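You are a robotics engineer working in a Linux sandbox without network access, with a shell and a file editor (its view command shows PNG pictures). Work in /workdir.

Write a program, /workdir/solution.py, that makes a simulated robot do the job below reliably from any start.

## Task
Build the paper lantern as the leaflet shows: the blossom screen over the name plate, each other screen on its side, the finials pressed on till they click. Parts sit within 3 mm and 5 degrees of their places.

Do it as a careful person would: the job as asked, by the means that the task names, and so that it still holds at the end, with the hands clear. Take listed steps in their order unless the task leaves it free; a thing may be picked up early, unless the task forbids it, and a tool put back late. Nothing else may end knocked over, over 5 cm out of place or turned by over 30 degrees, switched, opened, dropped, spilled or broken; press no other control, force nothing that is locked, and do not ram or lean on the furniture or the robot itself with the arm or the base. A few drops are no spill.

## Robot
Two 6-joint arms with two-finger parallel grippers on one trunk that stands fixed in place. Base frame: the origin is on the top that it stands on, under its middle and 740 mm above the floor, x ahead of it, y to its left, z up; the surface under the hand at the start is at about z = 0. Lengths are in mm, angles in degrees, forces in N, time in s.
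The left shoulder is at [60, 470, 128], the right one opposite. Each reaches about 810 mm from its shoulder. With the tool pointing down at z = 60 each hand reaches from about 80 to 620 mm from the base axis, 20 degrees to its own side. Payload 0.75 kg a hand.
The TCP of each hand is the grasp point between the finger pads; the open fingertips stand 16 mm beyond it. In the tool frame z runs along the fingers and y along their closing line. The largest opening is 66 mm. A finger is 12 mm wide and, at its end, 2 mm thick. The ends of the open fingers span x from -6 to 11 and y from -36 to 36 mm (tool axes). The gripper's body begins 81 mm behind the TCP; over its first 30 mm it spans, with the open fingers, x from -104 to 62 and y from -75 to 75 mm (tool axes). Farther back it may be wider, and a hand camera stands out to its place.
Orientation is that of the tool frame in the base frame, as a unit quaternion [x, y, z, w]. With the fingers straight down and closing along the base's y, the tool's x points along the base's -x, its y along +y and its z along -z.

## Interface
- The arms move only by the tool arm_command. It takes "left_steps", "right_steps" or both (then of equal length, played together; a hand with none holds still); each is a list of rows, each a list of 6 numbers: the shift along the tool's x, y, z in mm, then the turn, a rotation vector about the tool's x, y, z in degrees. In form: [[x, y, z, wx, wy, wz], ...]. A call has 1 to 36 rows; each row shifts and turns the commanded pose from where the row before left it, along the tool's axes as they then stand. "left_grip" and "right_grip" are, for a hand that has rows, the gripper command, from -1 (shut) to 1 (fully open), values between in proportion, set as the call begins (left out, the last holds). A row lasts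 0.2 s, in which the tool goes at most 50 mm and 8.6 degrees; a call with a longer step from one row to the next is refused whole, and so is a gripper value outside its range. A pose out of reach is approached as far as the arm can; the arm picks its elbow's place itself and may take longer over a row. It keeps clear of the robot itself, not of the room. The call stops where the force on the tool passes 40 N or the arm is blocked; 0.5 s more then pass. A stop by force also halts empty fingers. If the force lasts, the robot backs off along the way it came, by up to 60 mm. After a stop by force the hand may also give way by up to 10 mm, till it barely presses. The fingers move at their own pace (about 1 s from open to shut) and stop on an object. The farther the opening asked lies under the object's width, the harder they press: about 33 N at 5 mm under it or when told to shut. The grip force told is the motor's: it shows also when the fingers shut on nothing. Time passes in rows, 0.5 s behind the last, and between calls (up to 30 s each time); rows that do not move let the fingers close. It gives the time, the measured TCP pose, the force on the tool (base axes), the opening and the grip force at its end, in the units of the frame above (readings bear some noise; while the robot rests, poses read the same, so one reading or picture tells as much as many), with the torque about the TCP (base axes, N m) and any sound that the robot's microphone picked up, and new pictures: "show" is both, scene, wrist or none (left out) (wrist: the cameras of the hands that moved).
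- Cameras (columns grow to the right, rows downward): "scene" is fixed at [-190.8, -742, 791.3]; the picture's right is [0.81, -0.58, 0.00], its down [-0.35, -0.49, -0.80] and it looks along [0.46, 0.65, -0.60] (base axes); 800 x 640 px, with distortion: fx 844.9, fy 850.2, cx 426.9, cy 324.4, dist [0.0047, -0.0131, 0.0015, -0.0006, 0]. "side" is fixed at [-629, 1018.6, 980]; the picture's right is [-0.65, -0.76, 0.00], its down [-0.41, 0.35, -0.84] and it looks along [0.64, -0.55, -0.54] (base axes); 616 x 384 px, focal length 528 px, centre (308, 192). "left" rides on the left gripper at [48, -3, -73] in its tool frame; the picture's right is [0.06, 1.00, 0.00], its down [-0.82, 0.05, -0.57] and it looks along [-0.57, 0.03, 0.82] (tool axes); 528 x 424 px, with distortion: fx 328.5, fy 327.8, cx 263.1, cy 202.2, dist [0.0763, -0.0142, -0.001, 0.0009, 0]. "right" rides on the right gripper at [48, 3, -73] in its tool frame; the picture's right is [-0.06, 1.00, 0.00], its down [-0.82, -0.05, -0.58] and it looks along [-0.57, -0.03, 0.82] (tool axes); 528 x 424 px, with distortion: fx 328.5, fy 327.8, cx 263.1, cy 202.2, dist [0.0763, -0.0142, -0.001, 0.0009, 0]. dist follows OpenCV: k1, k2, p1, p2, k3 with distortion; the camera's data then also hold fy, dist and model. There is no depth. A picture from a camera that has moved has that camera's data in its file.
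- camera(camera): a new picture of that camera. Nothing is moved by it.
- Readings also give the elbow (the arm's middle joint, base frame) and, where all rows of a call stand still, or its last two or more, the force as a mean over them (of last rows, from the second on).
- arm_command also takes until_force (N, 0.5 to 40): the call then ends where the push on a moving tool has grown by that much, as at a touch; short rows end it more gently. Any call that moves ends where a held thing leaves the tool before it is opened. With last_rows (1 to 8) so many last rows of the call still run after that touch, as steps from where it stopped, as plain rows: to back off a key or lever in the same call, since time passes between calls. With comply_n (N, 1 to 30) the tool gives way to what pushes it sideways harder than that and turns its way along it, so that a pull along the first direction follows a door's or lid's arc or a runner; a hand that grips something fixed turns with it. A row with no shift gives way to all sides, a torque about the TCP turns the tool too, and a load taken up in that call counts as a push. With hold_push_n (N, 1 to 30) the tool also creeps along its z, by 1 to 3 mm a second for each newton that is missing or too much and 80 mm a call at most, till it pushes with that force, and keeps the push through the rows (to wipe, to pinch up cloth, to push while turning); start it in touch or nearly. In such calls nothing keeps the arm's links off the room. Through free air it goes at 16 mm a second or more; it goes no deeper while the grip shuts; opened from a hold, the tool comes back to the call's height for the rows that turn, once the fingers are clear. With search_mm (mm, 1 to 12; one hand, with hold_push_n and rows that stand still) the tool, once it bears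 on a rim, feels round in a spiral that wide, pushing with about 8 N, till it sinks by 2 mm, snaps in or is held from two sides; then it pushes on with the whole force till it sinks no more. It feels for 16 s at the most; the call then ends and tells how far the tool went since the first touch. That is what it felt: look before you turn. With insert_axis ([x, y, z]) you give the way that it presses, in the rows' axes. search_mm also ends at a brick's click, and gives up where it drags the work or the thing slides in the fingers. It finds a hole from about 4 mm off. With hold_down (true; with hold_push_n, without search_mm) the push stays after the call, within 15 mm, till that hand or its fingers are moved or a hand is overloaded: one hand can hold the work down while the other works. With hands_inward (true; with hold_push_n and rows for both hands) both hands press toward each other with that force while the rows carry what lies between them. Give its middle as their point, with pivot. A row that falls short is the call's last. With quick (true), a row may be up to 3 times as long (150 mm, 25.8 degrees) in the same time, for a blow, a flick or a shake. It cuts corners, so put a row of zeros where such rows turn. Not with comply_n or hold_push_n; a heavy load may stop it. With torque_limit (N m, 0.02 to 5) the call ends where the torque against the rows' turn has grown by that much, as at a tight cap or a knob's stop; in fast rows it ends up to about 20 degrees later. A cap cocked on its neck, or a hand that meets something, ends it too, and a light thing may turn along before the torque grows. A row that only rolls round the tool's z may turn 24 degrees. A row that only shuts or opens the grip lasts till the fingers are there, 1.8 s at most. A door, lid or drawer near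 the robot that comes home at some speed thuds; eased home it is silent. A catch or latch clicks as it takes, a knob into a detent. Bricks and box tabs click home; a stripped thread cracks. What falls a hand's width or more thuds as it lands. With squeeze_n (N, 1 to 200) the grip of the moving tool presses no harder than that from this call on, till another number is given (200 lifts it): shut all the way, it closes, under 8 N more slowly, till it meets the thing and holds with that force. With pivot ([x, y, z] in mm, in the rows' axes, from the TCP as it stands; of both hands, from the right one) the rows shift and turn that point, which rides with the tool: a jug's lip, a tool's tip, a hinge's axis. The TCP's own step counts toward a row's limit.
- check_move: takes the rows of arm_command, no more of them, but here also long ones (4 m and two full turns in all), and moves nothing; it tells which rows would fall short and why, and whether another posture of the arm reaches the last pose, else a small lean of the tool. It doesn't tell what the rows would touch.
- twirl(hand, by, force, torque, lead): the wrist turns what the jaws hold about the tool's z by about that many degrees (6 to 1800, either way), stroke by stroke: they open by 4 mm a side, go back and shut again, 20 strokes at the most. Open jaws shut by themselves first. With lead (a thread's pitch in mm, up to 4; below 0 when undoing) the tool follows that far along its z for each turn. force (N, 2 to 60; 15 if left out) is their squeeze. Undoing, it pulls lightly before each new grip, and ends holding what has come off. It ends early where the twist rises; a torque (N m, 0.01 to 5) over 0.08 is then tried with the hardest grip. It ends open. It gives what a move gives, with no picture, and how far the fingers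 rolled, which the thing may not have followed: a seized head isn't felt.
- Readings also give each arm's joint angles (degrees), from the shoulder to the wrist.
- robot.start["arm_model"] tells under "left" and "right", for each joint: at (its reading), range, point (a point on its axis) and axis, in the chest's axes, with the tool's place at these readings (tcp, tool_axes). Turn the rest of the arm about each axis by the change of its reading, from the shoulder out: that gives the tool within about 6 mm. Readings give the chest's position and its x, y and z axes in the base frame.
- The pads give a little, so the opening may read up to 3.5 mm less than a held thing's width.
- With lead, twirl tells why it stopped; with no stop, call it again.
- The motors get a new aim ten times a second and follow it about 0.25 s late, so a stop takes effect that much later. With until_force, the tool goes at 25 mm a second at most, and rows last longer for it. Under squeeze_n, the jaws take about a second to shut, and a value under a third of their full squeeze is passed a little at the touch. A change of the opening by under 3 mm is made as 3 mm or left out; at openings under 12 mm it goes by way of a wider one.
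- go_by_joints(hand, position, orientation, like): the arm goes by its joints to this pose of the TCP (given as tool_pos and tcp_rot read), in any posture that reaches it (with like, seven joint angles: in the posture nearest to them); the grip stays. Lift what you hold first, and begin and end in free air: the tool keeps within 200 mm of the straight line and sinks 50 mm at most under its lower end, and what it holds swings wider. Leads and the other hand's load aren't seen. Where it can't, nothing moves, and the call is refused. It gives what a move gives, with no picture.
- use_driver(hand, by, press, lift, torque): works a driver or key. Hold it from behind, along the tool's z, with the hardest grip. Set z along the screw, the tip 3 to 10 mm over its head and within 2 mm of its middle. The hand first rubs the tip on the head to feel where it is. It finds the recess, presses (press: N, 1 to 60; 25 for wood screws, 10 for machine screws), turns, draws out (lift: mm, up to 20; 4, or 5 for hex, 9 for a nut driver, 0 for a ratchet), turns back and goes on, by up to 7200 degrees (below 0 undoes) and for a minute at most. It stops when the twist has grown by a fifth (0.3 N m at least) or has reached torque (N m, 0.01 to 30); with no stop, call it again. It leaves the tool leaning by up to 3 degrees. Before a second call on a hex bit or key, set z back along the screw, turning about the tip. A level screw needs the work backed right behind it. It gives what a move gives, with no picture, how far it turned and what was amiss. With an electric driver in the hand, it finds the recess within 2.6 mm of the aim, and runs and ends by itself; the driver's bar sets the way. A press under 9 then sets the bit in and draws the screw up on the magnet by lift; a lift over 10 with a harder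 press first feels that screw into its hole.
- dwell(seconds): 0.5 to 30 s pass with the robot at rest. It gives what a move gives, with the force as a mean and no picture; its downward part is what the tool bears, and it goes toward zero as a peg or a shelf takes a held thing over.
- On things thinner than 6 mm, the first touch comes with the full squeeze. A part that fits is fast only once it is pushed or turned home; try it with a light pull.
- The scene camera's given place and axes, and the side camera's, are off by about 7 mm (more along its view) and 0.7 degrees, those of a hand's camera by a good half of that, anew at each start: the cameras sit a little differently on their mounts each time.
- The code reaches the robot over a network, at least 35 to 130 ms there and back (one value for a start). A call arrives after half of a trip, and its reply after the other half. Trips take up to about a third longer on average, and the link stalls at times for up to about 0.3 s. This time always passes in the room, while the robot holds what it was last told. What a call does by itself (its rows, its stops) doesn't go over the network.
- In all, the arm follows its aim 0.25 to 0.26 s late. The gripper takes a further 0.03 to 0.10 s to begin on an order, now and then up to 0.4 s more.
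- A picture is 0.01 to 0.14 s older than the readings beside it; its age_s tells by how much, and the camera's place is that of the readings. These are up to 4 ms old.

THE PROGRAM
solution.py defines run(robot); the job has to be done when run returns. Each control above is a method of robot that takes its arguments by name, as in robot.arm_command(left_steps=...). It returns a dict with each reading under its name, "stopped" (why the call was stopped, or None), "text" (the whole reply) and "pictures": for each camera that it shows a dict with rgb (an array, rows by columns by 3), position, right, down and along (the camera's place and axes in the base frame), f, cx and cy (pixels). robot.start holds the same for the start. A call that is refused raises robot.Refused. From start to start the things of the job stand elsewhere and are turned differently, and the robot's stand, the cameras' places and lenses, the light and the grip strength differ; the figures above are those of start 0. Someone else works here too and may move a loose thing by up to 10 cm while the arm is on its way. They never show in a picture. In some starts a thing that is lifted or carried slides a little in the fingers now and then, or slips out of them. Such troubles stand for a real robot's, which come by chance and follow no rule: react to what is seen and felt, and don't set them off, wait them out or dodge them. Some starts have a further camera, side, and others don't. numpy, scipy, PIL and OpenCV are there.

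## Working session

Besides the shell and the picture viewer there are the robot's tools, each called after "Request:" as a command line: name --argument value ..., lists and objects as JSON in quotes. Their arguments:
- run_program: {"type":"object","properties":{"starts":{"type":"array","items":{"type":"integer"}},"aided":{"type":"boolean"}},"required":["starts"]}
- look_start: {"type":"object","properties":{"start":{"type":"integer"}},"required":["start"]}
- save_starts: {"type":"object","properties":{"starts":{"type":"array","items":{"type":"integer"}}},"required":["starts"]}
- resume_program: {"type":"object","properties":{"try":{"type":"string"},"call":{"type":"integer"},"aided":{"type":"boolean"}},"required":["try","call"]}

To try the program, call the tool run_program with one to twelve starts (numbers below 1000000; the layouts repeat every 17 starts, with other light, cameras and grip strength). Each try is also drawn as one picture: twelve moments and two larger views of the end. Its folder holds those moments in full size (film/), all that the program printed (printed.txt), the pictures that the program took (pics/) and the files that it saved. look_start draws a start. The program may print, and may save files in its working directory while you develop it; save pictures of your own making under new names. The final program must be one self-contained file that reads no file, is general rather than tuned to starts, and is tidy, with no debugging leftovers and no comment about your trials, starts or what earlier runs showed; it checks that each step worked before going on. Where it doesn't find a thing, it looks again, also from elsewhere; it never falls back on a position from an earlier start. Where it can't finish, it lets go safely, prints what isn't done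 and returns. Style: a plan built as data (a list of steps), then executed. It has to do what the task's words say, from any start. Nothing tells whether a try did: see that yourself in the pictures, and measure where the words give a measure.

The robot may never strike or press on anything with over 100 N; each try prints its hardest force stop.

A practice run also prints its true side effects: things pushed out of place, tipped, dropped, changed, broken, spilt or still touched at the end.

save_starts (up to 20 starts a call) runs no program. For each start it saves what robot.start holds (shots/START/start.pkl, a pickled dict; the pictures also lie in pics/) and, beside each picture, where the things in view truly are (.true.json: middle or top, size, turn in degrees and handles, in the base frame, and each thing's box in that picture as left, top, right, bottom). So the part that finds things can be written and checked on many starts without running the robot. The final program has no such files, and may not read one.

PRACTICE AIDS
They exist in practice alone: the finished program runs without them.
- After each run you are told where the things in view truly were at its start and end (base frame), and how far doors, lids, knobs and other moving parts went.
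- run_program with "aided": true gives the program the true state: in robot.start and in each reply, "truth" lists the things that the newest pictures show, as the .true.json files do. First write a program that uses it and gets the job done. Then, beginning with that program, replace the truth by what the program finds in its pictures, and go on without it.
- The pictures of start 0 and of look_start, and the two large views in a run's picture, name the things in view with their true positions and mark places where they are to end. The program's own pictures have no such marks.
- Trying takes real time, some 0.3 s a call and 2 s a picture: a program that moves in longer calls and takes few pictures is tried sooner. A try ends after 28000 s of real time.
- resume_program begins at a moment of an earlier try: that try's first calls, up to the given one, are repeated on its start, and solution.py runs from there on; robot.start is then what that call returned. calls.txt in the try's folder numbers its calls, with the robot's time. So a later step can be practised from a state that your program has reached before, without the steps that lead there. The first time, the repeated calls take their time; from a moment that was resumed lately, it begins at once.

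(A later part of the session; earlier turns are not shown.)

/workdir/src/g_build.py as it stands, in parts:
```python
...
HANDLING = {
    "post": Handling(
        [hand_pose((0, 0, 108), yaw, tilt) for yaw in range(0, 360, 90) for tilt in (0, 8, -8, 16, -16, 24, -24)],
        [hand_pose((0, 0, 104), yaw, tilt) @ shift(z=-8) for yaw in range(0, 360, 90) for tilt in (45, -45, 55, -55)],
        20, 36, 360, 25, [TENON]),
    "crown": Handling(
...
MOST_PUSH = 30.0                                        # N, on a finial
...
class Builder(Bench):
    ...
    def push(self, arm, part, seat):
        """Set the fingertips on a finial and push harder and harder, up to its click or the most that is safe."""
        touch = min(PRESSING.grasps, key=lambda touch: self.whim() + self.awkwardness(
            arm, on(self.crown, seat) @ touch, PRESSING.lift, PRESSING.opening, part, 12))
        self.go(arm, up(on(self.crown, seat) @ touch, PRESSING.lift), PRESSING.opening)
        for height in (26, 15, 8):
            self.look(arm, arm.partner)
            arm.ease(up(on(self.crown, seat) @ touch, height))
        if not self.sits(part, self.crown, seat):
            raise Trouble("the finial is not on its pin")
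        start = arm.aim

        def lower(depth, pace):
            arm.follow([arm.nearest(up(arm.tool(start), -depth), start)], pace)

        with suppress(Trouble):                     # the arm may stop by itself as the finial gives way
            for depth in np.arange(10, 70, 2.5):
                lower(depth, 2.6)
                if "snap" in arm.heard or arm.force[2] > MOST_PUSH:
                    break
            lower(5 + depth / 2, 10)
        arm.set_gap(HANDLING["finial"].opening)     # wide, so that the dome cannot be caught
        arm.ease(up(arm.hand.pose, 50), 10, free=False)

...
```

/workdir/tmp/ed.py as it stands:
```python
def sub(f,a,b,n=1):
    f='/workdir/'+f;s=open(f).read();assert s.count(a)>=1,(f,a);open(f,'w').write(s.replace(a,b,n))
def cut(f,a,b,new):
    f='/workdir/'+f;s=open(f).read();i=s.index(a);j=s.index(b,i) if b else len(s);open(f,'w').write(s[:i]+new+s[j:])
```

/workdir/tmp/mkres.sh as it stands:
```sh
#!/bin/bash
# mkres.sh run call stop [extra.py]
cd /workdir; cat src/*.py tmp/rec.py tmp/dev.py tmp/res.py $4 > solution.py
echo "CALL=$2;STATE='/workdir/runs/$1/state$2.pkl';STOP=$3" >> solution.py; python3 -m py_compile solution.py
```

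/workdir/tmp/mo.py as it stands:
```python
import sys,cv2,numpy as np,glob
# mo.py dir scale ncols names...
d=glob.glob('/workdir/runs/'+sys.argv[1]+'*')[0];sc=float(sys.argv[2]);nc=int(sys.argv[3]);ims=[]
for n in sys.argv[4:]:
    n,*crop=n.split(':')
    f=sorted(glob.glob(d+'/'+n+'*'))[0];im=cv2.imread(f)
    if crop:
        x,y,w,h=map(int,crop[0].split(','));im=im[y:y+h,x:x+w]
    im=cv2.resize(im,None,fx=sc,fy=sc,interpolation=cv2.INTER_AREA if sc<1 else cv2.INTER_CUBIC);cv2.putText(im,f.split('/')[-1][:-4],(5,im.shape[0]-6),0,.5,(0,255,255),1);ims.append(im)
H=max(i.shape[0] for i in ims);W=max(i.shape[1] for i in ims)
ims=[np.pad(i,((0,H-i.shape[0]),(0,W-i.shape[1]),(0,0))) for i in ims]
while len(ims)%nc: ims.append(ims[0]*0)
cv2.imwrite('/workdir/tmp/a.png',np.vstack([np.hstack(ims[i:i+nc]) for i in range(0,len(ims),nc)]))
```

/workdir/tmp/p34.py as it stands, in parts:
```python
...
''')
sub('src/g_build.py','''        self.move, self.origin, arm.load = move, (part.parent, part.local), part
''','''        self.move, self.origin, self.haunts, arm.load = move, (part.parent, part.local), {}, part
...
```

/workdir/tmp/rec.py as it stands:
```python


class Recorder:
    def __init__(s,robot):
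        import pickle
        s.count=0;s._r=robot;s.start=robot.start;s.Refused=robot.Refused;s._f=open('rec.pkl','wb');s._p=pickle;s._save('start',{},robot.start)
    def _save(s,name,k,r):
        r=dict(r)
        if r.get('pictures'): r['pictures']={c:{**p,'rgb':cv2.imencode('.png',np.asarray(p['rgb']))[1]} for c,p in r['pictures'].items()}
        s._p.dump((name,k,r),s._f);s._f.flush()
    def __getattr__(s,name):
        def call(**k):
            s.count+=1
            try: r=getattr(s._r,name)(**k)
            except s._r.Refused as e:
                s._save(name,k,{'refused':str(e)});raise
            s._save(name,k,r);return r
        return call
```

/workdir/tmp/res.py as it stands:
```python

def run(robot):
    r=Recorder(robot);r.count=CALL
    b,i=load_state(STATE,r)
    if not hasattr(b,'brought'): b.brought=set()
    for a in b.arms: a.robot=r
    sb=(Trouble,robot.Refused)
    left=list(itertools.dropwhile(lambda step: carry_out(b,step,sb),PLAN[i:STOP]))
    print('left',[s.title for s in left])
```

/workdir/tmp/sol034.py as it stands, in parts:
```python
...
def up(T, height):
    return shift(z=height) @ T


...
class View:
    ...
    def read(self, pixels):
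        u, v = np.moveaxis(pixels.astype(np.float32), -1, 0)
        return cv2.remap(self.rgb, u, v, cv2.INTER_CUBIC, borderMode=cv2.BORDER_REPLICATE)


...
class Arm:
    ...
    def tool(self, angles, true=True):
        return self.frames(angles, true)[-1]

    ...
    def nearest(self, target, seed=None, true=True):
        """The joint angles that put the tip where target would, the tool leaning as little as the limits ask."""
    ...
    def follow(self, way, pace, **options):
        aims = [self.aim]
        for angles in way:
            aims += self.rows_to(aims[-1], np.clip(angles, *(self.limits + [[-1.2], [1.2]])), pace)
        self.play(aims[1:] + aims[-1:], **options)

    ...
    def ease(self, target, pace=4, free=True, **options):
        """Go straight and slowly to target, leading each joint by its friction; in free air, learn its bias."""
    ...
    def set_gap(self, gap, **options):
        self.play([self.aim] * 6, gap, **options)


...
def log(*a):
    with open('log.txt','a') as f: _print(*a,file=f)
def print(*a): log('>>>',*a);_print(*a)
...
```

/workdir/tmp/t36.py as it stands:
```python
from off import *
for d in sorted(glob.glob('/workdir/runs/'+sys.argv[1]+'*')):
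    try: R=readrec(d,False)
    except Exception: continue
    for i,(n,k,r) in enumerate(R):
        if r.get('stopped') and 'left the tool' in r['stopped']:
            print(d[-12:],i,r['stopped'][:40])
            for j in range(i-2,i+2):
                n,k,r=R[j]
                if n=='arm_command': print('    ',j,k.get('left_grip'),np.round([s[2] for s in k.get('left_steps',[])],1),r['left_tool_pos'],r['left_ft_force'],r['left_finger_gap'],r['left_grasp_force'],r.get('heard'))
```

Request:
run_program --starts '[200,201,202,203,204,205,206,207,208,209,210,211]'

```text
start 200: the program ran to its end; ended at 1218 s after 716 calls; force stops 0; side effects: none; picture: runs/034_start200/film.png
truly, at the start (base frame, mm): lantern base middle [216.0, 116.0, 54.0], turned -103.0 degrees; grooved post middle [185.0, 342.0, 81.0], turned -90.0 degrees; grooved post middle [245.0, 342.0, 81.0], turned 0.0 degrees; grooved post middle [185.0, 287.0, 81.0], turned -90.0 degrees; grooved post middle [245.0, 287.0, 81.0], turned 180.0 degrees; pink blossom screen middle [250.0, -95.0, 59.0], turned -90.0 degrees; green bamboo screen middle [150.0, -95.0, 59.0], turned -90.0 degrees; red leaf screen middle [300.0, -95.0, 59.0], turned -90.0 degrees; blue snowflake screen middle [200.0, -95.0, 59.0], turned -90.0 degrees; crown frame middle [407.0, 327.0, 16.0], turned -94.0 degrees; finial middle [115.0, -140.0, 16.0], turned 170.0 degrees; finial middle [146.0, -305.0, 16.0], turned -164.0 degrees; finial middle [133.0, -183.0, 16.0], turned 166.0 degrees; finial middle [354.0, -193.0, 16.0], turned 168.0 degrees; lantern leaflet middle [606.0, 517.0, 133.0], turned -90.0 degrees
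truly, at the end (base frame, mm): lantern base middle [216.0, 116.0, 54.0], turned -103.0 degrees; grooved post middle [169.0, 190.0, 93.0], turned -103.0 degrees; grooved post middle [290.0, 163.0, 93.0], turned 167.0 degrees; grooved post middle [142.0, 69.0, 93.0], turned -13.0 degrees; grooved post middle [263.0, 42.0, 93.0], turned 77.0 degrees; pink blossom screen middle [155.0, 130.0, 88.0], turned -103.0 degrees; green bamboo screen middle [202.0, 56.0, 88.0], turned 168.0 degrees; red leaf screen middle [276.0, 103.0, 88.0], turned -103.0 degrees; blue snowflake screen middle [229.0, 177.0, 88.0], turned -13.0 degrees; crown frame middle [216.0, 116.0, 150.0], turned 168.0 degrees; finial middle [290.0, 163.0, 172.0], turned 31.0 degrees; finial middle [169.0, 190.0, 172.0], turned 162.0 degrees; finial middle [263.0, 42.0, 172.0], turned 126.0 degrees; finial middle [142.0, 69.0, 172.0], turned 134.0 degrees; lantern leaflet middle [606.0, 517.0, 133.0], turned -90.0 degrees
The lantern is built.

start 201: the program ran to its end; ended at 1110 s after 658 calls; force stops 0; side effects: none; picture: runs/034_start201/film.png
truly, at the start (base frame, mm): lantern base middle [223.0, 117.0, 54.0], turned -105.0 degrees; grooved post middle [185.0, 342.0, 81.0], turned -90.0 degrees; grooved post middle [245.0, 342.0, 81.0], turned 0.0 degrees; grooved post middle [185.0, 287.0, 81.0], turned -90.0 degrees; grooved post middle [245.0, 287.0, 81.0], turned 180.0 degrees; pink blossom screen middle [250.0, -95.0, 59.0], turned -90.0 degrees; green bamboo screen middle [150.0, -95.0, 59.0], turned -90.0 degrees; red leaf screen middle [300.0, -95.0, 59.0], turned -90.0 degrees; blue snowflake screen middle [200.0, -95.0, 59.0], turned -90.0 degrees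; crown frame middle [397.0, 334.0, 16.0], turned -88.0 degrees; finial middle [108.0, -238.0, 16.0], turned 172.0 degrees; finial middle [335.0, -170.0, 16.0], turned -164.0 degrees; finial middle [301.0, -227.0, 16.0], turned 156.0 degrees; finial middle [396.0, -267.0, 16.0], turned -169.0 degrees
truly, at the end (base frame, mm): lantern base middle [223.0, 117.0, 54.0], turned -105.0 degrees; grooved post middle [180.0, 194.0, 93.0], turned -105.0 degrees; grooved post middle [147.0, 74.0, 93.0], turned -15.0 degrees; grooved post middle [299.0, 161.0, 93.0], turned 165.0 degrees; grooved post middle [267.0, 41.0, 93.0], turned 74.0 degrees; pink blossom screen middle [164.0, 134.0, 88.0], turned -105.0 degrees; green bamboo screen middle [207.0, 58.0, 88.0], turned 165.0 degrees; red leaf screen middle [283.0, 101.0, 88.0], turned -105.0 degrees; blue snowflake screen middle [240.0, 177.0, 88.0], turned -15.0 degrees; crown frame middle [223.0, 117.0, 150.0], turned -105.0 degrees; finial middle [299.0, 161.0, 172.0], turned 120.0 degrees; finial middle [267.0, 41.0, 172.0], turned -133.0 degrees; finial middle [147.0, 74.0, 172.0], turned 107.0 degrees; finial middle [180.0, 194.0, 172.0], turned 170.0 degrees; lantern leaflet middle [609.0, 540.0, 133.0], turned -90.0 degrees
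The lantern is built.

start 202: the program ran to its end; ended at 1277 s after 793 calls; force stops 0; side effects: none; picture: runs/034_start202/film.png
truly, at the start (base frame, mm): lantern base middle [218.0, 103.0, 54.0], turned -71.0 degrees; grooved post middle [235.0, 342.0, 81.0], turned -90.0 degrees; grooved post middle [295.0, 342.0, 81.0], turned 0.0 degrees; grooved post middle [235.0, 287.0, 81.0], turned -90.0 degrees; grooved post middle [295.0, 287.0, 81.0], turned 180.0 degrees; pink blossom screen middle [300.0, -95.0, 59.0], turned -90.0 degrees; green bamboo screen middle [200.0, -95.0, 59.0], turned -90.0 degrees; red leaf screen middle [350.0, -95.0, 59.0], turned -90.0 degrees; blue snowflake screen middle [250.0, -95.0, 59.0], turned -90.0 degrees; crown frame middle [443.0, 315.0, 16.0], turned -103.0 degrees; finial middle [163.0, -204.0, 16.0], turned -159.0 degrees; finial middle [239.0, -231.0, 16.0], turned 173.0 degrees; finial middle [408.0, -202.0, 16.0], turned -146.0 degrees; finial middle [286.0, -279.0, 16.0], turned 148.0 degrees
truly, at the end (base frame, mm): lantern base middle [218.0, 103.0, 54.0], turned -71.0 degrees; grooved post middle [257.0, 182.0, 93.0], turned -162.0 degrees; grooved post middle [179.0, 25.0, 93.0], turned 18.0 degrees; grooved post middle [139.0, 142.0, 93.0], turned -71.0 degrees; grooved post middle [297.0, 64.0, 93.0], turned 109.0 degrees; pink blossom screen middle [159.0, 83.0, 88.0], turned 109.0 degrees; green bamboo screen middle [238.0, 44.0, 88.0], turned -162.0 degrees; red leaf screen middle [277.0, 123.0, 88.0], turned -71.0 degrees; blue snowflake screen middle [199.0, 162.0, 88.0], turned -162.0 degrees; crown frame middle [218.0, 103.0, 150.0], turned -161.0 degrees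; finial middle [139.0, 142.0, 172.0], turned 124.0 degrees; finial middle [179.0, 25.0, 172.0], turned 128.0 degrees; finial middle [297.0, 64.0, 172.0], turned -146.0 degrees; finial middle [257.0, 182.0, 172.0], turned -177.0 degrees; lantern leaflet middle [659.0, 540.0, 133.0], turned -90.0 degrees
press home the finial on pin 3: the finial has not clicked
press home the finial on pin 1: the finial has not clicked
press home the finial on pin 1: the finial has not clicked
set a finial on pin 2: the finial is not where it was
The lantern is built.

start 203: the program ran to its end; ended at 1175 s after 682 calls; force stops 0; side effects: none; picture: runs/034_start203/film.png
truly, at the start (base frame, mm): lantern base middle [194.0, 130.0, 54.0], turned -85.0 degrees; grooved post middle [185.0, 343.0, 81.0], turned -90.0 degrees; grooved post middle [245.0, 342.0, 81.0], turned 0.0 degrees; grooved post middle [185.0, 288.0, 81.0], turned -90.0 degrees; grooved post middle [245.0, 288.0, 81.0], turned 180.0 degrees; pink blossom screen middle [250.0, -95.0, 59.0], turned -90.0 degrees; green bamboo screen middle [150.0, -95.0, 59.0], turned -90.0 degrees; red leaf screen middle [300.0, -95.0, 59.0], turned -90.0 degrees; blue snowflake screen middle [200.0, -95.0, 59.0], turned -90.0 degrees; crown frame middle [390.0, 332.0, 16.0], turned -90.0 degrees; finial middle [178.0, -223.0, 16.0], turned -167.0 degrees; finial middle [113.0, -253.0, 16.0], turned -161.0 degrees; finial middle [378.0, -107.0, 16.0], turned 162.0 degrees; finial middle [280.0, -211.0, 16.0], turned 175.0 degrees; lantern leaflet middle [591.0, 541.0, 133.0], turned -90.0 degrees
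truly, at the end (base frame, mm): lantern base middle [194.0, 130.0, 54.0], turned -85.0 degrees; grooved post middle [128.0, 187.0, 93.0], turned -85.0 degrees; grooved post middle [137.0, 63.0, 93.0], turned 5.0 degrees; grooved post middle [251.0, 197.0, 93.0], turned -175.0 degrees; grooved post middle [261.0, 73.0, 93.0], turned 94.0 degrees; pink blossom screen middle [132.0, 125.0, 88.0], turned -86.0 degrees; green bamboo screen middle [200.0, 69.0, 88.0], turned -175.0 degrees; red leaf screen middle [256.0, 135.0, 88.0], turned -85.0 degrees; blue snowflake screen middle [189.0, 192.0, 88.0], turned -175.0 degrees; crown frame middle [194.0, 130.0, 150.0], turned -175.0 degrees; finial middle [261.0, 73.0, 172.0], turned 173.0 degrees; finial middle [251.0, 197.0, 172.0], turned 159.0 degrees; finial middle [128.0, 187.0, 172.0], turned 109.0 degrees; finial middle [137.0, 63.0, 172.0], turned 82.0 degrees; lantern leaflet middle [591.0, 541.0, 133.0], turned -90.0 degrees
The lantern is built.

start 204: the program ran to its end; ended at 1215 s after 679 calls; force stops 0; side effects: none; picture: runs/034_start204/film.png
truly, at the start (base frame, mm): lantern base middle [178.0, 100.0, 54.0], turned -102.0 degrees; grooved post middle [185.0, 342.0, 81.0], turned -90.0 degrees; grooved post middle [245.0, 342.0, 81.0], turned 0.0 degrees; grooved post middle [185.0, 287.0, 81.0], turned -90.0 degrees; grooved post middle [245.0, 287.0, 81.0], turned 180.0 degrees; pink blossom screen middle [250.0, -95.0, 59.0], turned -90.0 degrees; green bamboo screen middle [150.0, -95.0, 59.0], turned -90.0 degrees; red leaf screen middle [300.0, -95.0, 59.0], turned -90.0 degrees; blue snowflake screen middle [200.0, -95.0, 59.0], turned -90.0 degrees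; crown frame middle [377.0, 334.0, 16.0], turned -68.0 degrees; finial middle [84.0, -112.0, 16.0], turned 144.0 degrees; finial middle [92.0, -251.0, 16.0], turned 173.0 degrees; finial middle [188.0, -207.0, 16.0], turned 150.0 degrees; finial middle [174.0, -293.0, 16.0], turned 179.0 degrees
truly, at the end (base frame, mm): lantern base middle [178.0, 100.0, 54.0], turned -102.0 degrees; grooved post middle [131.0, 174.0, 93.0], turned -102.0 degrees; grooved post middle [104.0, 52.0, 93.0], turned -12.0 degrees; grooved post middle [252.0, 148.0, 93.0], turned 168.0 degrees; grooved post middle [226.0, 27.0, 93.0], turned 78.0 degrees; pink blossom screen middle [118.0, 113.0, 88.0], turned -102.0 degrees; green bamboo screen middle [165.0, 40.0, 88.0], turned 168.0 degrees; red leaf screen middle [239.0, 87.0, 88.0], turned -102.0 degrees; blue snowflake screen middle [192.0, 161.0, 88.0], turned 168.0 degrees; crown frame middle [178.0, 100.0, 150.0], turned 168.0 degrees; finial middle [252.0, 148.0, 172.0], turned 75.0 degrees; finial middle [226.0, 27.0, 172.0], turned 75.0 degrees; finial middle [104.0, 52.0, 172.0], turned 105.0 degrees; finial middle [131.0, 174.0, 172.0], turned 93.0 degrees; lantern leaflet middle [609.0, 540.0, 133.0], turned -90.0 degrees
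The lantern is built.

start 205: the program ran to its end; ended at 1133 s after 688 calls; force stops 0; side effects: none; picture: runs/034_start205/film.png
truly, at the start (base frame, mm): lantern base middle [234.0, 127.0, 54.0], turned -90.0 degrees; grooved post middle [185.0, 342.0, 81.0], turned -90.0 degrees; grooved post middle [245.0, 342.0, 81.0], turned 0.0 degrees; grooved post middle [185.0, 287.0, 81.0], turned -90.0 degrees; grooved post middle [245.0, 287.0, 81.0], turned 180.0 degrees; pink blossom screen middle [250.0, -95.0, 59.0], turned -90.0 degrees; green bamboo screen middle [150.0, -95.0, 59.0], turned -90.0 degrees; red leaf screen middle [300.0, -95.0, 59.0], turned -90.0 degrees; blue snowflake screen middle [200.0, -95.0, 59.0], turned -90.0 degrees; crown frame middle [379.0, 315.0, 16.0], turned -93.0 degrees; finial middle [152.0, -219.0, 16.0], turned 174.0 degrees; finial middle [187.0, -282.0, 16.0], turned 174.0 degrees; finial middle [318.0, -196.0, 16.0], turned -179.0 degrees; finial middle [298.0, -292.0, 16.0], turned -167.0 degrees
truly, at the end (base frame, mm): lantern base middle [234.0, 127.0, 54.0], turned -90.0 degrees; grooved post middle [172.0, 190.0, 93.0], turned -90.0 degrees; grooved post middle [171.0, 66.0, 93.0], turned 0.0 degrees; grooved post middle [296.0, 189.0, 93.0], turned 179.0 degrees; grooved post middle [295.0, 65.0, 93.0], turned 90.0 degrees; pink blossom screen middle [171.0, 128.0, 88.0], turned -90.0 degrees; green bamboo screen middle [233.0, 66.0, 88.0], turned 0.0 degrees; red leaf screen middle [296.0, 127.0, 88.0], turned -90.0 degrees; blue snowflake screen middle [234.0, 189.0, 88.0], turned 0.0 degrees; crown frame middle [234.0, 127.0, 150.0], turned 180.0 degrees; finial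 middle [296.0, 189.0, 172.0], turned 165.0 degrees; finial middle [171.0, 66.0, 172.0], turned 179.0 degrees; finial middle [295.0, 65.0, 172.0], turned -169.0 degrees; finial middle [172.0, 190.0, 172.0], turned -150.0 degrees; lantern leaflet middle [606.0, 540.0, 133.0], turned -89.0 degrees
The lantern is built.

start 206: the program ran to its end; ended at 1212 s after 700 calls; force stops 0; side effects: none; picture: runs/034_start206/film.png
truly, at the start (base frame, mm): lantern base middle [225.0, 114.0, 54.0], turned -77.0 degrees; grooved post middle [185.0, 342.0, 81.0], turned -90.0 degrees; grooved post middle [245.0, 342.0, 81.0], turned 0.0 degrees; grooved post middle [185.0, 287.0, 81.0], turned -90.0 degrees; grooved post middle [245.0, 287.0, 81.0], turned 180.0 degrees; pink blossom screen middle [250.0, -95.0, 59.0], turned -90.0 degrees; green bamboo screen middle [150.0, -95.0, 59.0], turned -90.0 degrees; red leaf screen middle [300.0, -95.0, 59.0], turned -90.0 degrees; blue snowflake screen middle [200.0, -95.0, 59.0], turned -90.0 degrees; crown frame middle [380.0, 336.0, 16.0], turned -93.0 degrees; finial middle [97.0, -86.0, 16.0], turned -161.0 degrees; finial middle [151.0, -298.0, 16.0], turned -152.0 degrees; finial middle [386.0, -112.0, 16.0], turned -171.0 degrees; finial middle [174.0, -228.0, 16.0], turned 148.0 degrees; lantern leaflet middle [597.0, 531.0, 133.0], turned -90.0 degrees
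truly, at the end (base frame, mm): lantern base middle [225.0, 114.0, 54.0], turned -77.0 degrees; grooved post middle [150.0, 161.0, 93.0], turned -77.0 degrees; grooved post middle [178.0, 40.0, 93.0], turned 14.0 degrees; grooved post middle [271.0, 189.0, 93.0], turned -167.0 degrees; grooved post middle [299.0, 68.0, 93.0], turned 103.0 degrees; pink blossom screen middle [164.0, 101.0, 88.0], turned -77.0 degrees; green bamboo screen middle [239.0, 54.0, 88.0], turned 13.0 degrees; red leaf screen middle [285.0, 128.0, 88.0], turned -77.0 degrees; blue snowflake screen middle [211.0, 175.0, 88.0], turned 13.0 degrees; crown frame middle [225.0, 114.0, 150.0], turned -167.0 degrees; finial middle [271.0, 189.0, 172.0], turned 170.0 degrees; finial middle [178.0, 40.0, 172.0], turned 163.0 degrees; finial middle [299.0, 68.0, 172.0], turned 180.0 degrees; finial middle [150.0, 161.0, 172.0], turned 101.0 degrees; lantern leaflet middle [597.0, 531.0, 133.0], turned -90.0 degrees
The lantern is built.

start 207: the program ran to its end; ended at 1268 s after 736 calls; force stops 0; side effects: none; picture: runs/034_start207/film.png
truly, at the start (base frame, mm): lantern base middle [250.0, 71.0, 54.0], turned -82.0 degrees; grooved post middle [185.0, 292.0, 81.0], turned -90.0 degrees; grooved post middle [245.0, 292.0, 81.0], turned 0.0 degrees; grooved post middle [185.0, 237.0, 81.0], turned -90.0 degrees; grooved post middle [245.0, 237.0, 81.0], turned 180.0 degrees; pink blossom screen middle [250.0, -145.0, 59.0], turned -90.0 degrees; green bamboo screen middle [150.0, -145.0, 59.0], turned -90.0 degrees; red leaf screen middle [300.0, -145.0, 59.0], turned -90.0 degrees; blue snowflake screen middle [200.0, -145.0, 59.0], turned -90.0 degrees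; crown frame middle [380.0, 285.0, 16.0], turned -91.0 degrees; finial middle [210.0, -276.0, 16.0], turned 170.0 degrees; finial middle [173.0, -319.0, 16.0], turned -167.0 degrees; finial middle [312.0, -246.0, 16.0], turned 174.0 degrees; finial middle [296.0, -341.0, 16.0], turned 163.0 degrees; lantern leaflet middle [595.0, 460.0, 133.0], turned -88.0 degrees
truly, at the end (base frame, mm): lantern base middle [250.0, 71.0, 54.0], turned -82.0 degrees; grooved post middle [302.0, 142.0, 93.0], turned -172.0 degrees; grooved post middle [197.0, 1.0, 93.0], turned 8.0 degrees; grooved post middle [179.0, 124.0, 93.0], turned -81.0 degrees; grooved post middle [320.0, 19.0, 93.0], turned 98.0 degrees; pink blossom screen middle [188.0, 62.0, 88.0], turned -82.0 degrees; green bamboo screen middle [258.0, 10.0, 88.0], turned 8.0 degrees; red leaf screen middle [311.0, 81.0, 88.0], turned -82.0 degrees; blue snowflake screen middle [240.0, 133.0, 88.0], turned -172.0 degrees; crown frame middle [250.0, 71.0, 150.0], turned -172.0 degrees; finial middle [179.0, 124.0, 172.0], turned -168.0 degrees; finial middle [302.0, 142.0, 172.0], turned 125.0 degrees; finial middle [197.0, 1.0, 172.0], turned -178.0 degrees; finial middle [321.0, 19.0, 172.0], turned -142.0 degrees; lantern leaflet middle [595.0, 460.0, 133.0], turned -88.0 degrees
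The lantern is built.

start 208: the program ran to its end; ended at 1252 s after 714 calls; force stops 0; side effects: none; picture: runs/034_start208/film.png
truly, at the start (base frame, mm): lantern base middle [244.0, 111.0, 54.0], turned -108.0 degrees; grooved post middle [185.0, 342.0, 81.0], turned -90.0 degrees; grooved post middle [245.0, 342.0, 81.0], turned 0.0 degrees; grooved post middle [185.0, 287.0, 81.0], turned -90.0 degrees; grooved post middle [245.0, 287.0, 81.0], turned 180.0 degrees; pink blossom screen middle [250.0, -95.0, 59.0], turned -90.0 degrees; green bamboo screen middle [150.0, -95.0, 59.0], turned -90.0 degrees; red leaf screen middle [300.0, -95.0, 59.0], turned -90.0 degrees; blue snowflake screen middle [200.0, -95.0, 59.0], turned -90.0 degrees; crown frame middle [401.0, 343.0, 16.0], turned -90.0 degrees; finial middle [334.0, -103.0, 16.0], turned -164.0 degrees; finial middle [86.0, -267.0, 16.0], turned -154.0 degrees; finial middle [277.0, -186.0, 16.0], turned -148.0 degrees; finial middle [335.0, -237.0, 16.0], turned 159.0 degrees; lantern leaflet middle [594.0, 537.0, 133.0], turned -90.0 degrees
truly, at the end (base frame, mm): lantern base middle [244.0, 111.0, 54.0], turned -108.0 degrees; grooved post middle [204.0, 189.0, 93.0], turned -108.0 degrees; grooved post middle [166.0, 71.0, 93.0], turned -17.0 degrees; grooved post middle [322.0, 151.0, 93.0], turned 162.0 degrees; grooved post middle [284.0, 33.0, 93.0], turned 72.0 degrees; pink blossom screen middle [185.0, 130.0, 88.0], turned -108.0 degrees; green bamboo screen middle [225.0, 52.0, 88.0], turned -18.0 degrees; red leaf screen middle [303.0, 92.0, 88.0], turned -108.0 degrees; blue snowflake screen middle [263.0, 170.0, 88.0], turned -18.0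 degrees; crown frame middle [244.0, 110.0, 150.0], turned -108.0 degrees; finial middle [322.0, 150.0, 172.0], turned 135.0 degrees; finial middle [284.0, 33.0, 172.0], turned 86.0 degrees; finial middle [166.0, 71.0, 172.0], turned 176.0 degrees; finial middle [204.0, 189.0, 172.0], turned 155.0 degrees; lantern leaflet middle [594.0, 537.0, 133.0], turned -90.0 degrees
set a finial on pin 2: the finial is not where it was
The lantern is built.

start 209: the program ran to its end; ended at 1226 s after 699 calls; force stops 0; side effects: none; picture: runs/034_start209/film.png
truly, at the start (base frame, mm): lantern base middle [236.0, 132.0, 54.0], turned -92.0 degrees; grooved post middle [185.0, 342.0, 81.0], turned -90.0 degrees; grooved post middle [245.0, 342.0, 81.0], turned 0.0 degrees; grooved post middle [185.0, 287.0, 81.0], turned -90.0 degrees; grooved post middle [245.0, 287.0, 81.0], turned 180.0 degrees; pink blossom screen middle [250.0, -95.0, 59.0], turned -90.0 degrees; green bamboo screen middle [150.0, -95.0, 59.0], turned -90.0 degrees; red leaf screen middle [300.0, -95.0, 59.0], turned -90.0 degrees; blue snowflake screen middle [200.0, -95.0, 59.0], turned -90.0 degrees; crown frame middle [372.0, 341.0, 16.0], turned -95.0 degrees; finial middle [141.0, -200.0, 16.0], turned -167.0 degrees; finial middle [149.0, -264.0, 16.0], turned 179.0 degrees; finial middle [361.0, -118.0, 16.0], turned 175.0 degrees; finial middle [261.0, -258.0, 16.0], turned -168.0 degrees; lantern leaflet middle [594.0, 532.0, 133.0], turned -92.0 degrees
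truly, at the end (base frame, mm): lantern base middle [236.0, 132.0, 54.0], turned -92.0 degrees; grooved post middle [176.0, 197.0, 93.0], turned -93.0 degrees; grooved post middle [171.0, 73.0, 93.0], turned -2.0 degrees; grooved post middle [300.0, 192.0, 93.0], turned 178.0 degrees; grooved post middle [296.0, 68.0, 93.0], turned 88.0 degrees; pink blossom screen middle [173.0, 135.0, 88.0], turned -92.0 degrees; green bamboo screen middle [233.0, 71.0, 88.0], turned -2.0 degrees; red leaf screen middle [298.0, 130.0, 88.0], turned -92.0 degrees; blue snowflake screen middle [238.0, 195.0, 88.0], turned -2.0 degrees; crown frame middle [236.0, 132.0, 150.0], turned 178.0 degrees; finial middle [296.0, 68.0, 172.0], turned 177.0 degrees; finial middle [300.0, 192.0, 172.0], turned 170.0 degrees; finial middle [171.0, 72.0, 172.0], turned 103.0 degrees; finial middle [176.0, 197.0, 172.0], turned -169.0 degrees; lantern leaflet middle [594.0, 532.0, 133.0], turned -92.0 degrees
set a finial on pin 4: the finial is not where it was
The lantern is built.

start 210: the program ran to its end; ended at 1229 s after 706 calls; force stops 0; side effects: none; picture: runs/034_start210/film.png
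truly, at the start (base frame, mm): lantern base middle [238.0, 126.0, 54.0], turned -93.0 degrees; grooved post middle [185.0, 342.0, 81.0], turned -90.0 degrees; grooved post middle [245.0, 342.0, 81.0], turned 0.0 degrees; grooved post middle [185.0, 287.0, 81.0], turned -90.0 degrees; grooved post middle [245.0, 287.0, 81.0], turned 180.0 degrees; pink blossom screen middle [250.0, -95.0, 59.0], turned -90.0 degrees; green bamboo screen middle [150.0, -95.0, 59.0], turned -90.0 degrees; red leaf screen middle [300.0, -95.0, 59.0], turned -90.0 degrees; blue snowflake screen middle [200.0, -95.0, 59.0], turned -90.0 degrees; crown frame middle [390.0, 326.0, 16.0], turned -90.0 degrees; finial middle [87.0, -133.0, 16.0], turned 172.0 degrees; finial middle [120.0, -289.0, 16.0], turned -155.0 degrees; finial middle [392.0, -224.0, 16.0], turned 159.0 degrees; finial middle [255.0, -205.0, 16.0], turned -151.0 degrees; lantern leaflet middle [592.0, 505.0, 133.0], turned -89.0 degrees
truly, at the end (base frame, mm): lantern base middle [238.0, 126.0, 54.0], turned -93.0 degrees; grooved post middle [179.0, 192.0, 93.0], turned -93.0 degrees; grooved post middle [173.0, 68.0, 93.0], turned -2.0 degrees; grooved post middle [303.0, 186.0, 93.0], turned 178.0 degrees; grooved post middle [297.0, 61.0, 93.0], turned 87.0 degrees; pink blossom screen middle [176.0, 130.0, 88.0], turned -93.0 degrees; green bamboo screen middle [235.0, 65.0, 88.0], turned -3.0 degrees; red leaf screen middle [300.0, 123.0, 88.0], turned -93.0 degrees; blue snowflake screen middle [241.0, 189.0, 88.0], turned -3.0 degrees; crown frame middle [238.0, 126.0, 150.0], turned 177.0 degrees; finial middle [303.0, 186.0, 172.0], turned 68.0 degrees; finial middle [297.0, 62.0, 172.0], turned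 88.0 degrees; finial middle [179.0, 192.0, 172.0], turned 150.0 degrees; finial middle [173.0, 68.0, 172.0], turned 159.0 degrees; lantern leaflet middle [592.0, 505.0, 133.0], turned -89.0 degrees
set a finial on pin 3: the finial is not where it was
The lantern is built.

start 211: the program ran to its end; ended at 1177 s after 660 calls; force stops 0; side effects: none; picture: runs/034_start211/film.png
truly, at the start (base frame, mm): lantern base middle [168.0, 132.0, 54.0], turned -105.0 degrees; grooved post middle [185.0, 343.0, 81.0], turned -90.0 degrees; grooved post middle [245.0, 342.0, 81.0], turned 0.0 degrees; grooved post middle [185.0, 288.0, 81.0], turned -90.0 degrees; grooved post middle [245.0, 288.0, 81.0], turned 180.0 degrees; pink blossom screen middle [250.0, -95.0, 59.0], turned -90.0 degrees; green bamboo screen middle [150.0, -95.0, 59.0], turned -90.0 degrees; red leaf screen middle [300.0, -95.0, 59.0], turned -90.0 degrees; blue snowflake screen middle [200.0, -95.0, 59.0], turned -90.0 degrees; crown frame middle [382.0, 305.0, 16.0], turned -89.0 degrees; finial middle [104.0, -136.0, 16.0], turned -149.0 degrees; finial middle [222.0, -212.0, 16.0], turned -177.0 degrees; finial middle [359.0, -85.0, 16.0], turned -142.0 degrees; finial middle [382.0, -138.0, 16.0], turned 168.0 degrees; lantern leaflet middle [595.0, 536.0, 133.0], turned -87.0 degrees
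truly, at the end (base frame, mm): lantern base middle [168.0, 132.0, 54.0], turned -105.0 degrees; grooved post middle [124.0, 208.0, 93.0], turned -105.0 degrees; grooved post middle [91.0, 88.0, 93.0], turned -15.0 degrees; grooved post middle [244.0, 175.0, 93.0], turned 165.0 degrees; grooved post middle [211.0, 55.0, 93.0], turned 75.0 degrees; pink blossom screen middle [107.0, 147.0, 88.0], turned -106.0 degrees; green bamboo screen middle [150.0, 72.0, 88.0], turned 165.0 degrees; red leaf screen middle [227.0, 115.0, 88.0], turned -106.0 degrees; blue snowflake screen middle [183.0, 191.0, 88.0], turned 165.0 degrees; crown frame middle [168.0, 131.0, 150.0], turned 164.0 degrees; finial middle [244.0, 175.0, 172.0], turned 83.0 degrees; finial middle [91.0, 88.0, 172.0], turned 145.0 degrees; finial middle [211.0, 55.0, 172.0], turned 120.0 degrees; finial middle [124.0, 208.0, 172.0], turned -140.0 degrees; lantern leaflet middle [595.0, 536.0, 133.0], turned -87.0 degrees
The lantern is built.
```

```bash
cd /workdir && python3 tmp/t36.py 034 | cut -c1-170; for s in 202 208 209 210; do echo == $s; grep -B9 -A1 "not where it was" runs/034_start$s/log.txt | grep -v "   bear\|   match\|    miss" | cut -c1-150; done
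```

```text
034_start202 500 stopped in row 2 (left hand): the held t
     498 None [4. 4. 0.] [138.2, 138.1, 206.4] [-0.6, -0.3, 1.2] 12.4 0.1 None
     499 None [2.5 2.5 2.5 2.5 0. ] [138.7, 136.6, 199.9] [-0.4, -1.5, 11.0] 13.0 4.1 None
     500 None [2.5 0. ] [138.7, 135.5, 200.4] [0.6, -0.4, 5.7] 12.1 3.7 None
     501 0.1515151515151516 [0. 0. 0. 0. 0. 0.] [138.7, 135.5, 200.5] [-0.2, 0.4, -1.4] 38.1 0.0 None
034_start202 665 stopped in row 2 (left hand): the held t
     663 None [2.5 0. ] [295.7, 57.6, 199.7] [1.5, -3.9, 8.6] 12.7 2.6 None
     664 None [2.5 0. ] [295.6, 58.1, 199.6] [1.6, -3.8, 10.4] 13.0 3.2 None
     665 None [2.5 0. ] [295.7, 57.9, 200.4] [-0.6, 2.4, 1.6] 11.5 2.8 None
     666 0.1515151515151516 [0. 0. 0. 0. 0. 0.] [295.7, 57.8, 200.6] [-1.5, 2.2, -0.4] 37.5 0.0 None
034_start202 685 stopped in row 2 (left hand): the held t
     683 None [2.5 0. ] [294.9, 55.8, 199.7] [2.1, -3.1, 7.4] 12.7 3.2 None
     684 None [2.5 0. ] [295.2, 56.1, 199.5] [2.4, -3.6, 10.8] 13.0 4.4 None
     685 None [2.5 0. ] [295.6, 56.2, 200.6] [-0.5, 1.5, 2.1] 11.5 3.7 None
     686 0.1515151515151516 [0. 0. 0. 0. 0. 0.] [295.5, 56.2, 200.5] [0.0, -0.6, 0.9] 38.4 0.1 None
034_start208 621 stopped in row 3 (left hand): the held t
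     619 None [2.5 0. ] [285.7, 36.3, 201.8] [2.1, -3.8, 15.8] 13.3 6.4 None
     620 None [2.5 0. ] [285.5, 36.6, 200.9] [1.5, -4.8, 15.8] 13.3 5.7 snap
     621 None [-5.6 -5.6  0. ] [284.2, 39.3, 202.0] [-1.2, 1.5, 3.1] 11.9 2.7 None
     622 0.1515151515151516 [0. 0. 0. 0. 0. 0.] [284.2, 39.3, 202.2] [-1.9, 2.1, -1.0] 37.8 0.0 None
034_start210 477 stopped in row 2 (left hand): the held t
     475 None [3.6 3.6 0. ] [175.0, 186.5, 208.2] [-0.4, 0.3, 1.4] 11.9 0.1 None
     476 None [2.5 2.5 2.5 2.5 0. ] [175.6, 184.5, 201.2] [0.5, -1.4, 13.0] 12.8 2.8 None
     477 None [2.5 0. ] [175.8, 185.4, 200.9] [0.2, -0.4, 4.0] 12.8 3.0 snap
     478 0.1515151515151516 [0. 0. 0. 0. 0. 0.] [175.4, 185.2, 200.9] [-0.3, -1.3, -0.2] 37.8 0.0 None
034_start211 582 stopped in row 2 (left hand): the held t
     580 None [2.5 0. ] [206.8, 42.6, 199.0] [0.7, -4.4, 9.1] 12.7 3.0 None
     581 None [2.5 0. ] [207.1, 42.1, 198.9] [0.9, -3.9, 9.6] 13.0 4.1 None
     582 None [2.5 0. ] [207.0, 43.7, 198.5] [0.0, 1.5, 1.5] 12.2 2.0 snap
     583 0.1515151515151516 [0. 0. 0. 0. 0. 0.] [206.9, 43.9, 198.6] [-1.0, 1.4, -1.0] 38.2 0.2 None
== 202
MOVE 732 finial left 17.0 from [429.99  -3.83   0.  ] tilt 10 to [256.97 182.59 155.34]
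look 735 l screen r:177/0.93 finial:66/0.86
LOSE 737 finial [429.82  -3.2   16.  ] Support(expected=78, share=np.float64(0.08974358974358974))
found finial [438.56 -69.4   16.  ] 31 0 screen r:81/0.95 finial:33/0.88
look 737 l screen r:81/0.95 finial:33/0.88
>>> set a finial on pin 2: the finial is not where it was
watch right True [438.56 -69.4   16.  ] [ 390.99 -121.89  234.77] 1
== 208
LOSE 628 finial [ 333.84 -104.05   16.  ] Support(expected=53, share=np.float64(0.4716981132075472))
LOSE 630 finial [ 333.95 -104.09   16.  ] Support(expected=42, share=np.float64(0.16666666666666666))
look 630 r base:12/1.00 screen r:511/0.98 finial:42/0.17
>>> set a finial on pin 2: the finial is not where it was
watch right True [ 333.95 -104.09    0.  ] [ 307.92 -140.44  294.87] 11
== 209
look 484 r base:53/0.79 finial:67/0.91
MOVE 484 finial left 15.4 from [400.11  -4.69   0.  ] tilt 10 to [166.15  70.46 155.64]
LOSE 487 finial [399.96  -4.66  16.  ] Support(expected=66, share=np.float64(0.030303030303030304))
found finial [423.81  47.74  16.  ] -125 0 finial:55/0.93
look 487 l finial:55/0.93
>>> set a finial on pin 4: the finial is not where it was
watch right True [ 233.94 -140.68   16.  ] [ 226.49 -165.73  239.22] 9
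== 210
MOVE 408 finial right 3.7 from [ 392.16 -222.02    0.  ] tilt 10 to [410.  -5.   0.]
look 410 r finial:50/0.78
LOSE 412 finial [ 392.58 -222.02   16.  ] Support(expected=73, share=np.float64(0.1095890410958904))
found finial [ 440.49 -259.83   16.  ] 99 0 finial:52/0.87
look 412 r finial:52/0.87
>>> set a finial on pin 3: the finial is not where it was
watch right True [ 225.46 -220.63   16.  ] [ 215.44 -249.13  240.63] 9
```

```bash
cd /workdir && grep -B22 -A22 "not where it was" runs/034_start208/log.txt | grep -v "    miss" | cut -c1-150; python3 tmp/mo.py 034_start208 0.5 3 o626_right o628_right o630_right
```

```text
look 600 lr base:17/1.00 screen r:343/0.90 snowflak:30/0.97 leaf scr:11/0.45 bamboo s:69/0.93 post:25/0.84 post:17/1.00 crown:355/0.94 finial:26/0.54 
SITS finial True [-0.49 -0.13  1.66  0.15  0.16 -0.  ] 71 0.83
===== 600 19 press home the finial on pin 1 224
look 603 lr base:17/1.00 screen r:293/0.84 snowflak:30/0.97 leaf scr:29/0.48 bamboo s:49/1.00 post:23/0.39 post:17/1.00 crown:360/0.95 finial:12/0.92 
look 606 lr base:17/1.00 screen r:240/0.82 snowflak:30/0.93 leaf scr:34/0.47 bamboo s:49/1.00 post:25/0.60 post:17/1.00 crown:358/0.93 finial:12/1.00 
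look 609 lr base:16/1.00 screen r:223/0.82 snowflak:30/0.97 leaf scr:36/0.50 bamboo s:49/1.00 post:28/0.68 post:17/1.00 crown:374/0.91 finial:13/1.00 
SITS finial True [-0.38 -0.21  1.73  0.31  0.22 -0.02] 84 0.82
===== 623 20 look over the finials 226
watch right True [ 333.26 -103.42   16.  ] [ 312.25 -135.98  245.77] 9
look 626 r base:91/0.64 screen r:273/0.88 leaf scr:21/0.90 post:41/0.90 post:26/0.50 crown:78/0.56 finial:24/0.58
===== 626 21 set a finial on pin 2 227
MOVE 626 finial right 8.1 from [ 333.23 -103.72    0.  ] tilt 10 to [390.  -5.   0.]
look 628 r base:61/0.95 screen r:550/0.99 finial:53/0.47
LOSE 628 finial [ 333.84 -104.05   16.  ] Support(expected=53, share=np.float64(0.4716981132075472))
   match gold 0.97 [ 331.77 -104.97    0.  ] 26
   bear finial 0.54 False [ 333.87 -104.05    0.  ] finial:57/0.54
   match gold 0.74 [ 331.84 -102.55    0.  ] -126
   bear finial 0.21 False [341.66 -92.31  11.3 ] finial:47/0.21
LOSE 630 finial [ 333.95 -104.09   16.  ] Support(expected=42, share=np.float64(0.16666666666666666))
   match gold 0.16 [218.24 -71.49  25.  ] -53
   match gold 0.2 [209.76 -68.99  25.  ] -35
look 630 r base:12/1.00 screen r:511/0.98 finial:42/0.17
>>> set a finial on pin 2: the finial is not where it was
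watch right True [ 333.95 -104.09    0.  ] [ 307.92 -140.44  294.87] 11
look 635 r base:97/0.68 screen r:286/0.90 leaf scr:13/1.00 post:32/0.91 post:24/0.50 crown:79/0.65 finial:14/0.93
   match gold 0.72 [ 406.54 -137.73    0.  ] -151
   bear finial 0.83 True [ 405.97 -138.04    0.  ] finial:24/0.83
   match gold 0.52 [ 409.12 -137.91    0.  ] 178
   bear finial 1.0 True [ 420.64 -138.27   11.3 ] finial:15/1.00
found finial [ 405.97 -138.04   16.  ] -151 0 base:97/0.68 screen r:286/0.90 leaf scr:14/1.00 post:32/0.91 post:25/0.52 crown:78/0.63 finial:24/0.83 f
MOVE 635 finial right 9.0 from [ 405.97 -138.04    0.  ] tilt 0 to [390.   5.   0.]
look 637 r finial:53/0.89
look 639 r finial:69/0.96
  closed 643 [ 0.56 -0.98  1.38  0.24 -0.02  0.34] 20.6
look 645 r finial:90/0.61
look 647 r finial:88/0.58
look 655 r finial:63/0.86
MOVE 655 finial left 10.4 from [390.22   4.77  -0.  ] tilt 0 to [323.76 150.51 155.  ]
look 658 l screen r:46/0.48 finial:52/0.79
look 660 l screen r:11/0.82 finial:66/0.85
  closed 667 [0.9  0.44 0.1  0.03 0.14 0.1 ] 21.3
look 669 l finial:86/0.62
```

View /workdir/tmp/a.png

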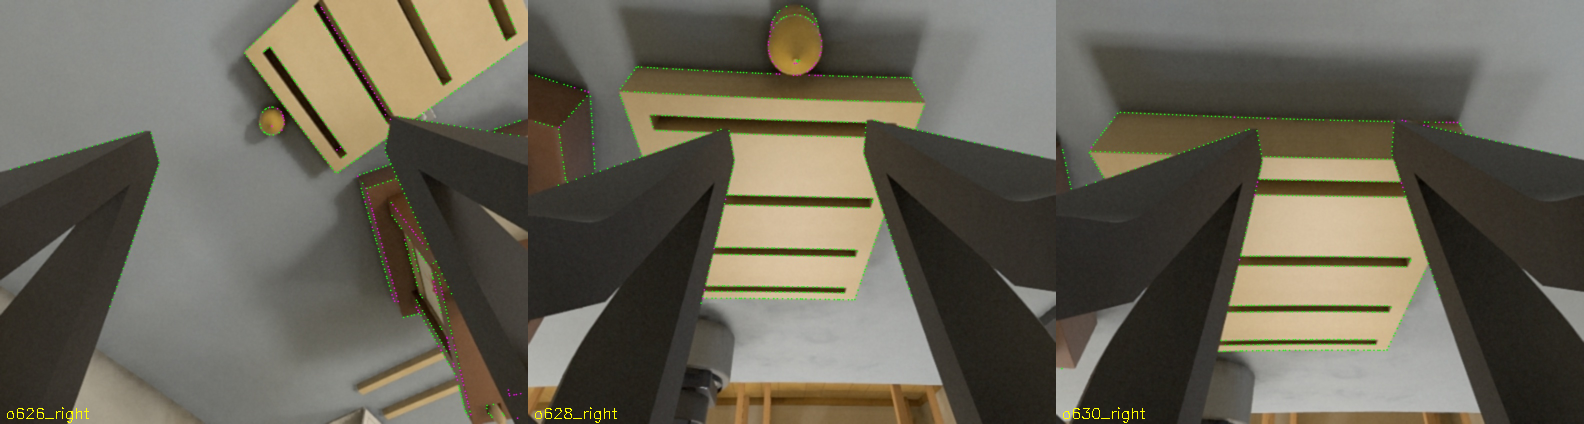

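```bash
cd /workdir && cat > tmp/t37.py <<'E'
import glob,re,numpy as np,collections,sys
res=collections.defaultdict(list)
for f in sorted(glob.glob('/workdir/runs/03[0-9]_*/log.txt')+glob.glob('/workdir/runs/02[5-9]_*/log.txt')):
    L=open(f).read().split('\n')
    for i,l in enumerate(L):
        if l.startswith('MOVE'):
            nm=l.split()[2];looks=[];ok=False
            for k in L[i+1:i+30]:
                if k.startswith('look'): looks.append(k)
                if k.startswith('  closed'): ok=True;break
                if k.startswith('>>>'): break
            if ok and nm=='finial':
                for k in looks:
                    v=[(int(a),float(b)) for a,b in re.findall(r'finial:(\d+)/([\d.]+)',k)]
                    if v: a,b=max(v);res[nm].append((b,a,f.split('/')[3],k.split()[1]))
for k,v in res.items():
    v.sort();print(k,len(v),np.percentile([x[0] for x in v],[1,5,25,50]));print(v[:12])
E
python3 tmp/t37.py; grep -h "SITS" runs/034*/log.txt | awk '{n=NF; e=$(n-1)*(2*$n-1)+0.15*$(n-1)+5; if ($n<0.62 && $(n-1)>15) print $2,$(n-1),$n,e}' | sort -k3 -n | head -20
```

```text
finial 806 [0.7005 0.77   0.84   0.89  ]
[(0.54, 48, '028_start21', '506'), (0.54, 69, '034_start206', '579'), (0.55, 44, '029_start38', '530'), (0.56, 68, '034_start206', '504'), (0.58, 57, '028_start21', '655'), (0.59, 41, '029_start34', '662'), (0.68, 98, '033_start136', '658'), (0.7, 50, '029_start36', '404'), (0.7, 57, '028_start30', '409'), (0.71, 55, '028_start33', '521'), (0.71, 55, '029_start38', '532'), (0.71, 62, '029_start34', '643')]
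post 61 0.52 16.59
post 67 0.54 20.41
post 28 0.57 13.12
post 28 0.57 13.12
post 114 0.6 44.9
```

```bash
cd /workdir && cat > tmp/p35.py <<'E'
from ed import *
cut('src/g_build.py','''        start = arm.aim

        def lower(''','''        arm.set_gap(HANDLING["finial"].opening)     # wide''','''        for step in [10] + 36 * [2.5]:
            with suppress(Trouble):                 # the arm may stop by itself as the finial gives way
                arm.follow([arm.nearest(up(arm.tool(arm.aim), -step), arm.aim)], 2.6)
            if "snap" in arm.heard or arm.force[2] > MOST_PUSH:
                break
        with suppress(Trouble):
            arm.ease(arm.hand.pose, 10, free=False)
''')
E
cd tmp && python3 p35.py && cd .. && grep -n "def push" -A26 src/g_build.py; grep "=====" runs/034_start202/log.txt | tail -13
```

```text
274:    def push(self, arm, part, seat):
275-        """Set the fingertips on a finial and push harder and harder, up to its click or the most that is safe."""
276-        touch = min(PRESSING.grasps, key=lambda touch: self.whim() + self.awkwardness(
277-            arm, on(self.crown, seat) @ touch, PRESSING.lift, PRESSING.opening, part, 12))
278-        self.go(arm, up(on(self.crown, seat) @ touch, PRESSING.lift), PRESSING.opening)
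279-        for height in (26, 15, 8):
280-            self.look(arm, arm.partner)
281-            arm.ease(up(on(self.crown, seat) @ touch, height))
282-        if not self.sits(part, self.crown, seat):
283-            raise Trouble("the finial is not on its pin")
284-        for step in [10] + 36 * [2.5]:
285-            with suppress(Trouble):                 # the arm may stop by itself as the finial gives way
286-                arm.follow([arm.nearest(up(arm.tool(arm.aim), -step), arm.aim)], 2.6)
287-            if "snap" in arm.heard or arm.force[2] > MOST_PUSH:
288-                break
289-        with suppress(Trouble):
290-            arm.ease(arm.hand.pose, 10, free=False)
291-        arm.set_gap(HANDLING["finial"].opening)     # wide, so that the dome cannot be caught
292-        arm.ease(up(arm.hand.pose, 50), 10, free=False)
293-
294-    def sits(self, part, host, seat):
295-        """Whether the last look bears out that part is in that seat."""
296-        miss = step_between(on(host, seat), part.pose)
297-        return (part.known and self.seen[part].evidence > -0.15 * self.seen[part].expected - 5
298-                and length(miss[:2]) < 3 and abs(miss[2]) < 4 and length(miss[3:5]) < 5)
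299-
300-    def accept(self, name, host, seat):
===== 432 12 set a finial on pin 3 156
===== 487 13 press home the finial on pin 3 184
===== 518 14 look over the finials 190
===== 520 15 set a finial on pin 4 190
===== 575 16 press home the finial on pin 4 213
===== 595 17 look over the finials 217
===== 598 18 set a finial on pin 1 217
===== 649 19 press home the finial on pin 1 233
===== 709 20 look over the finials 242
===== 712 21 set a finial on pin 2 242
===== 771 22 press home the finial on pin 2 261
===== 787 23 check the lantern 262
===== 791 -1 draw the hands clear 265
```

```bash
cd /workdir && tmp/mkres.sh 034_start202 649 None; tail -1 solution.py
```

```text
CALL=649;STATE='/workdir/runs/034_start202/state649.pkl';STOP=None
```

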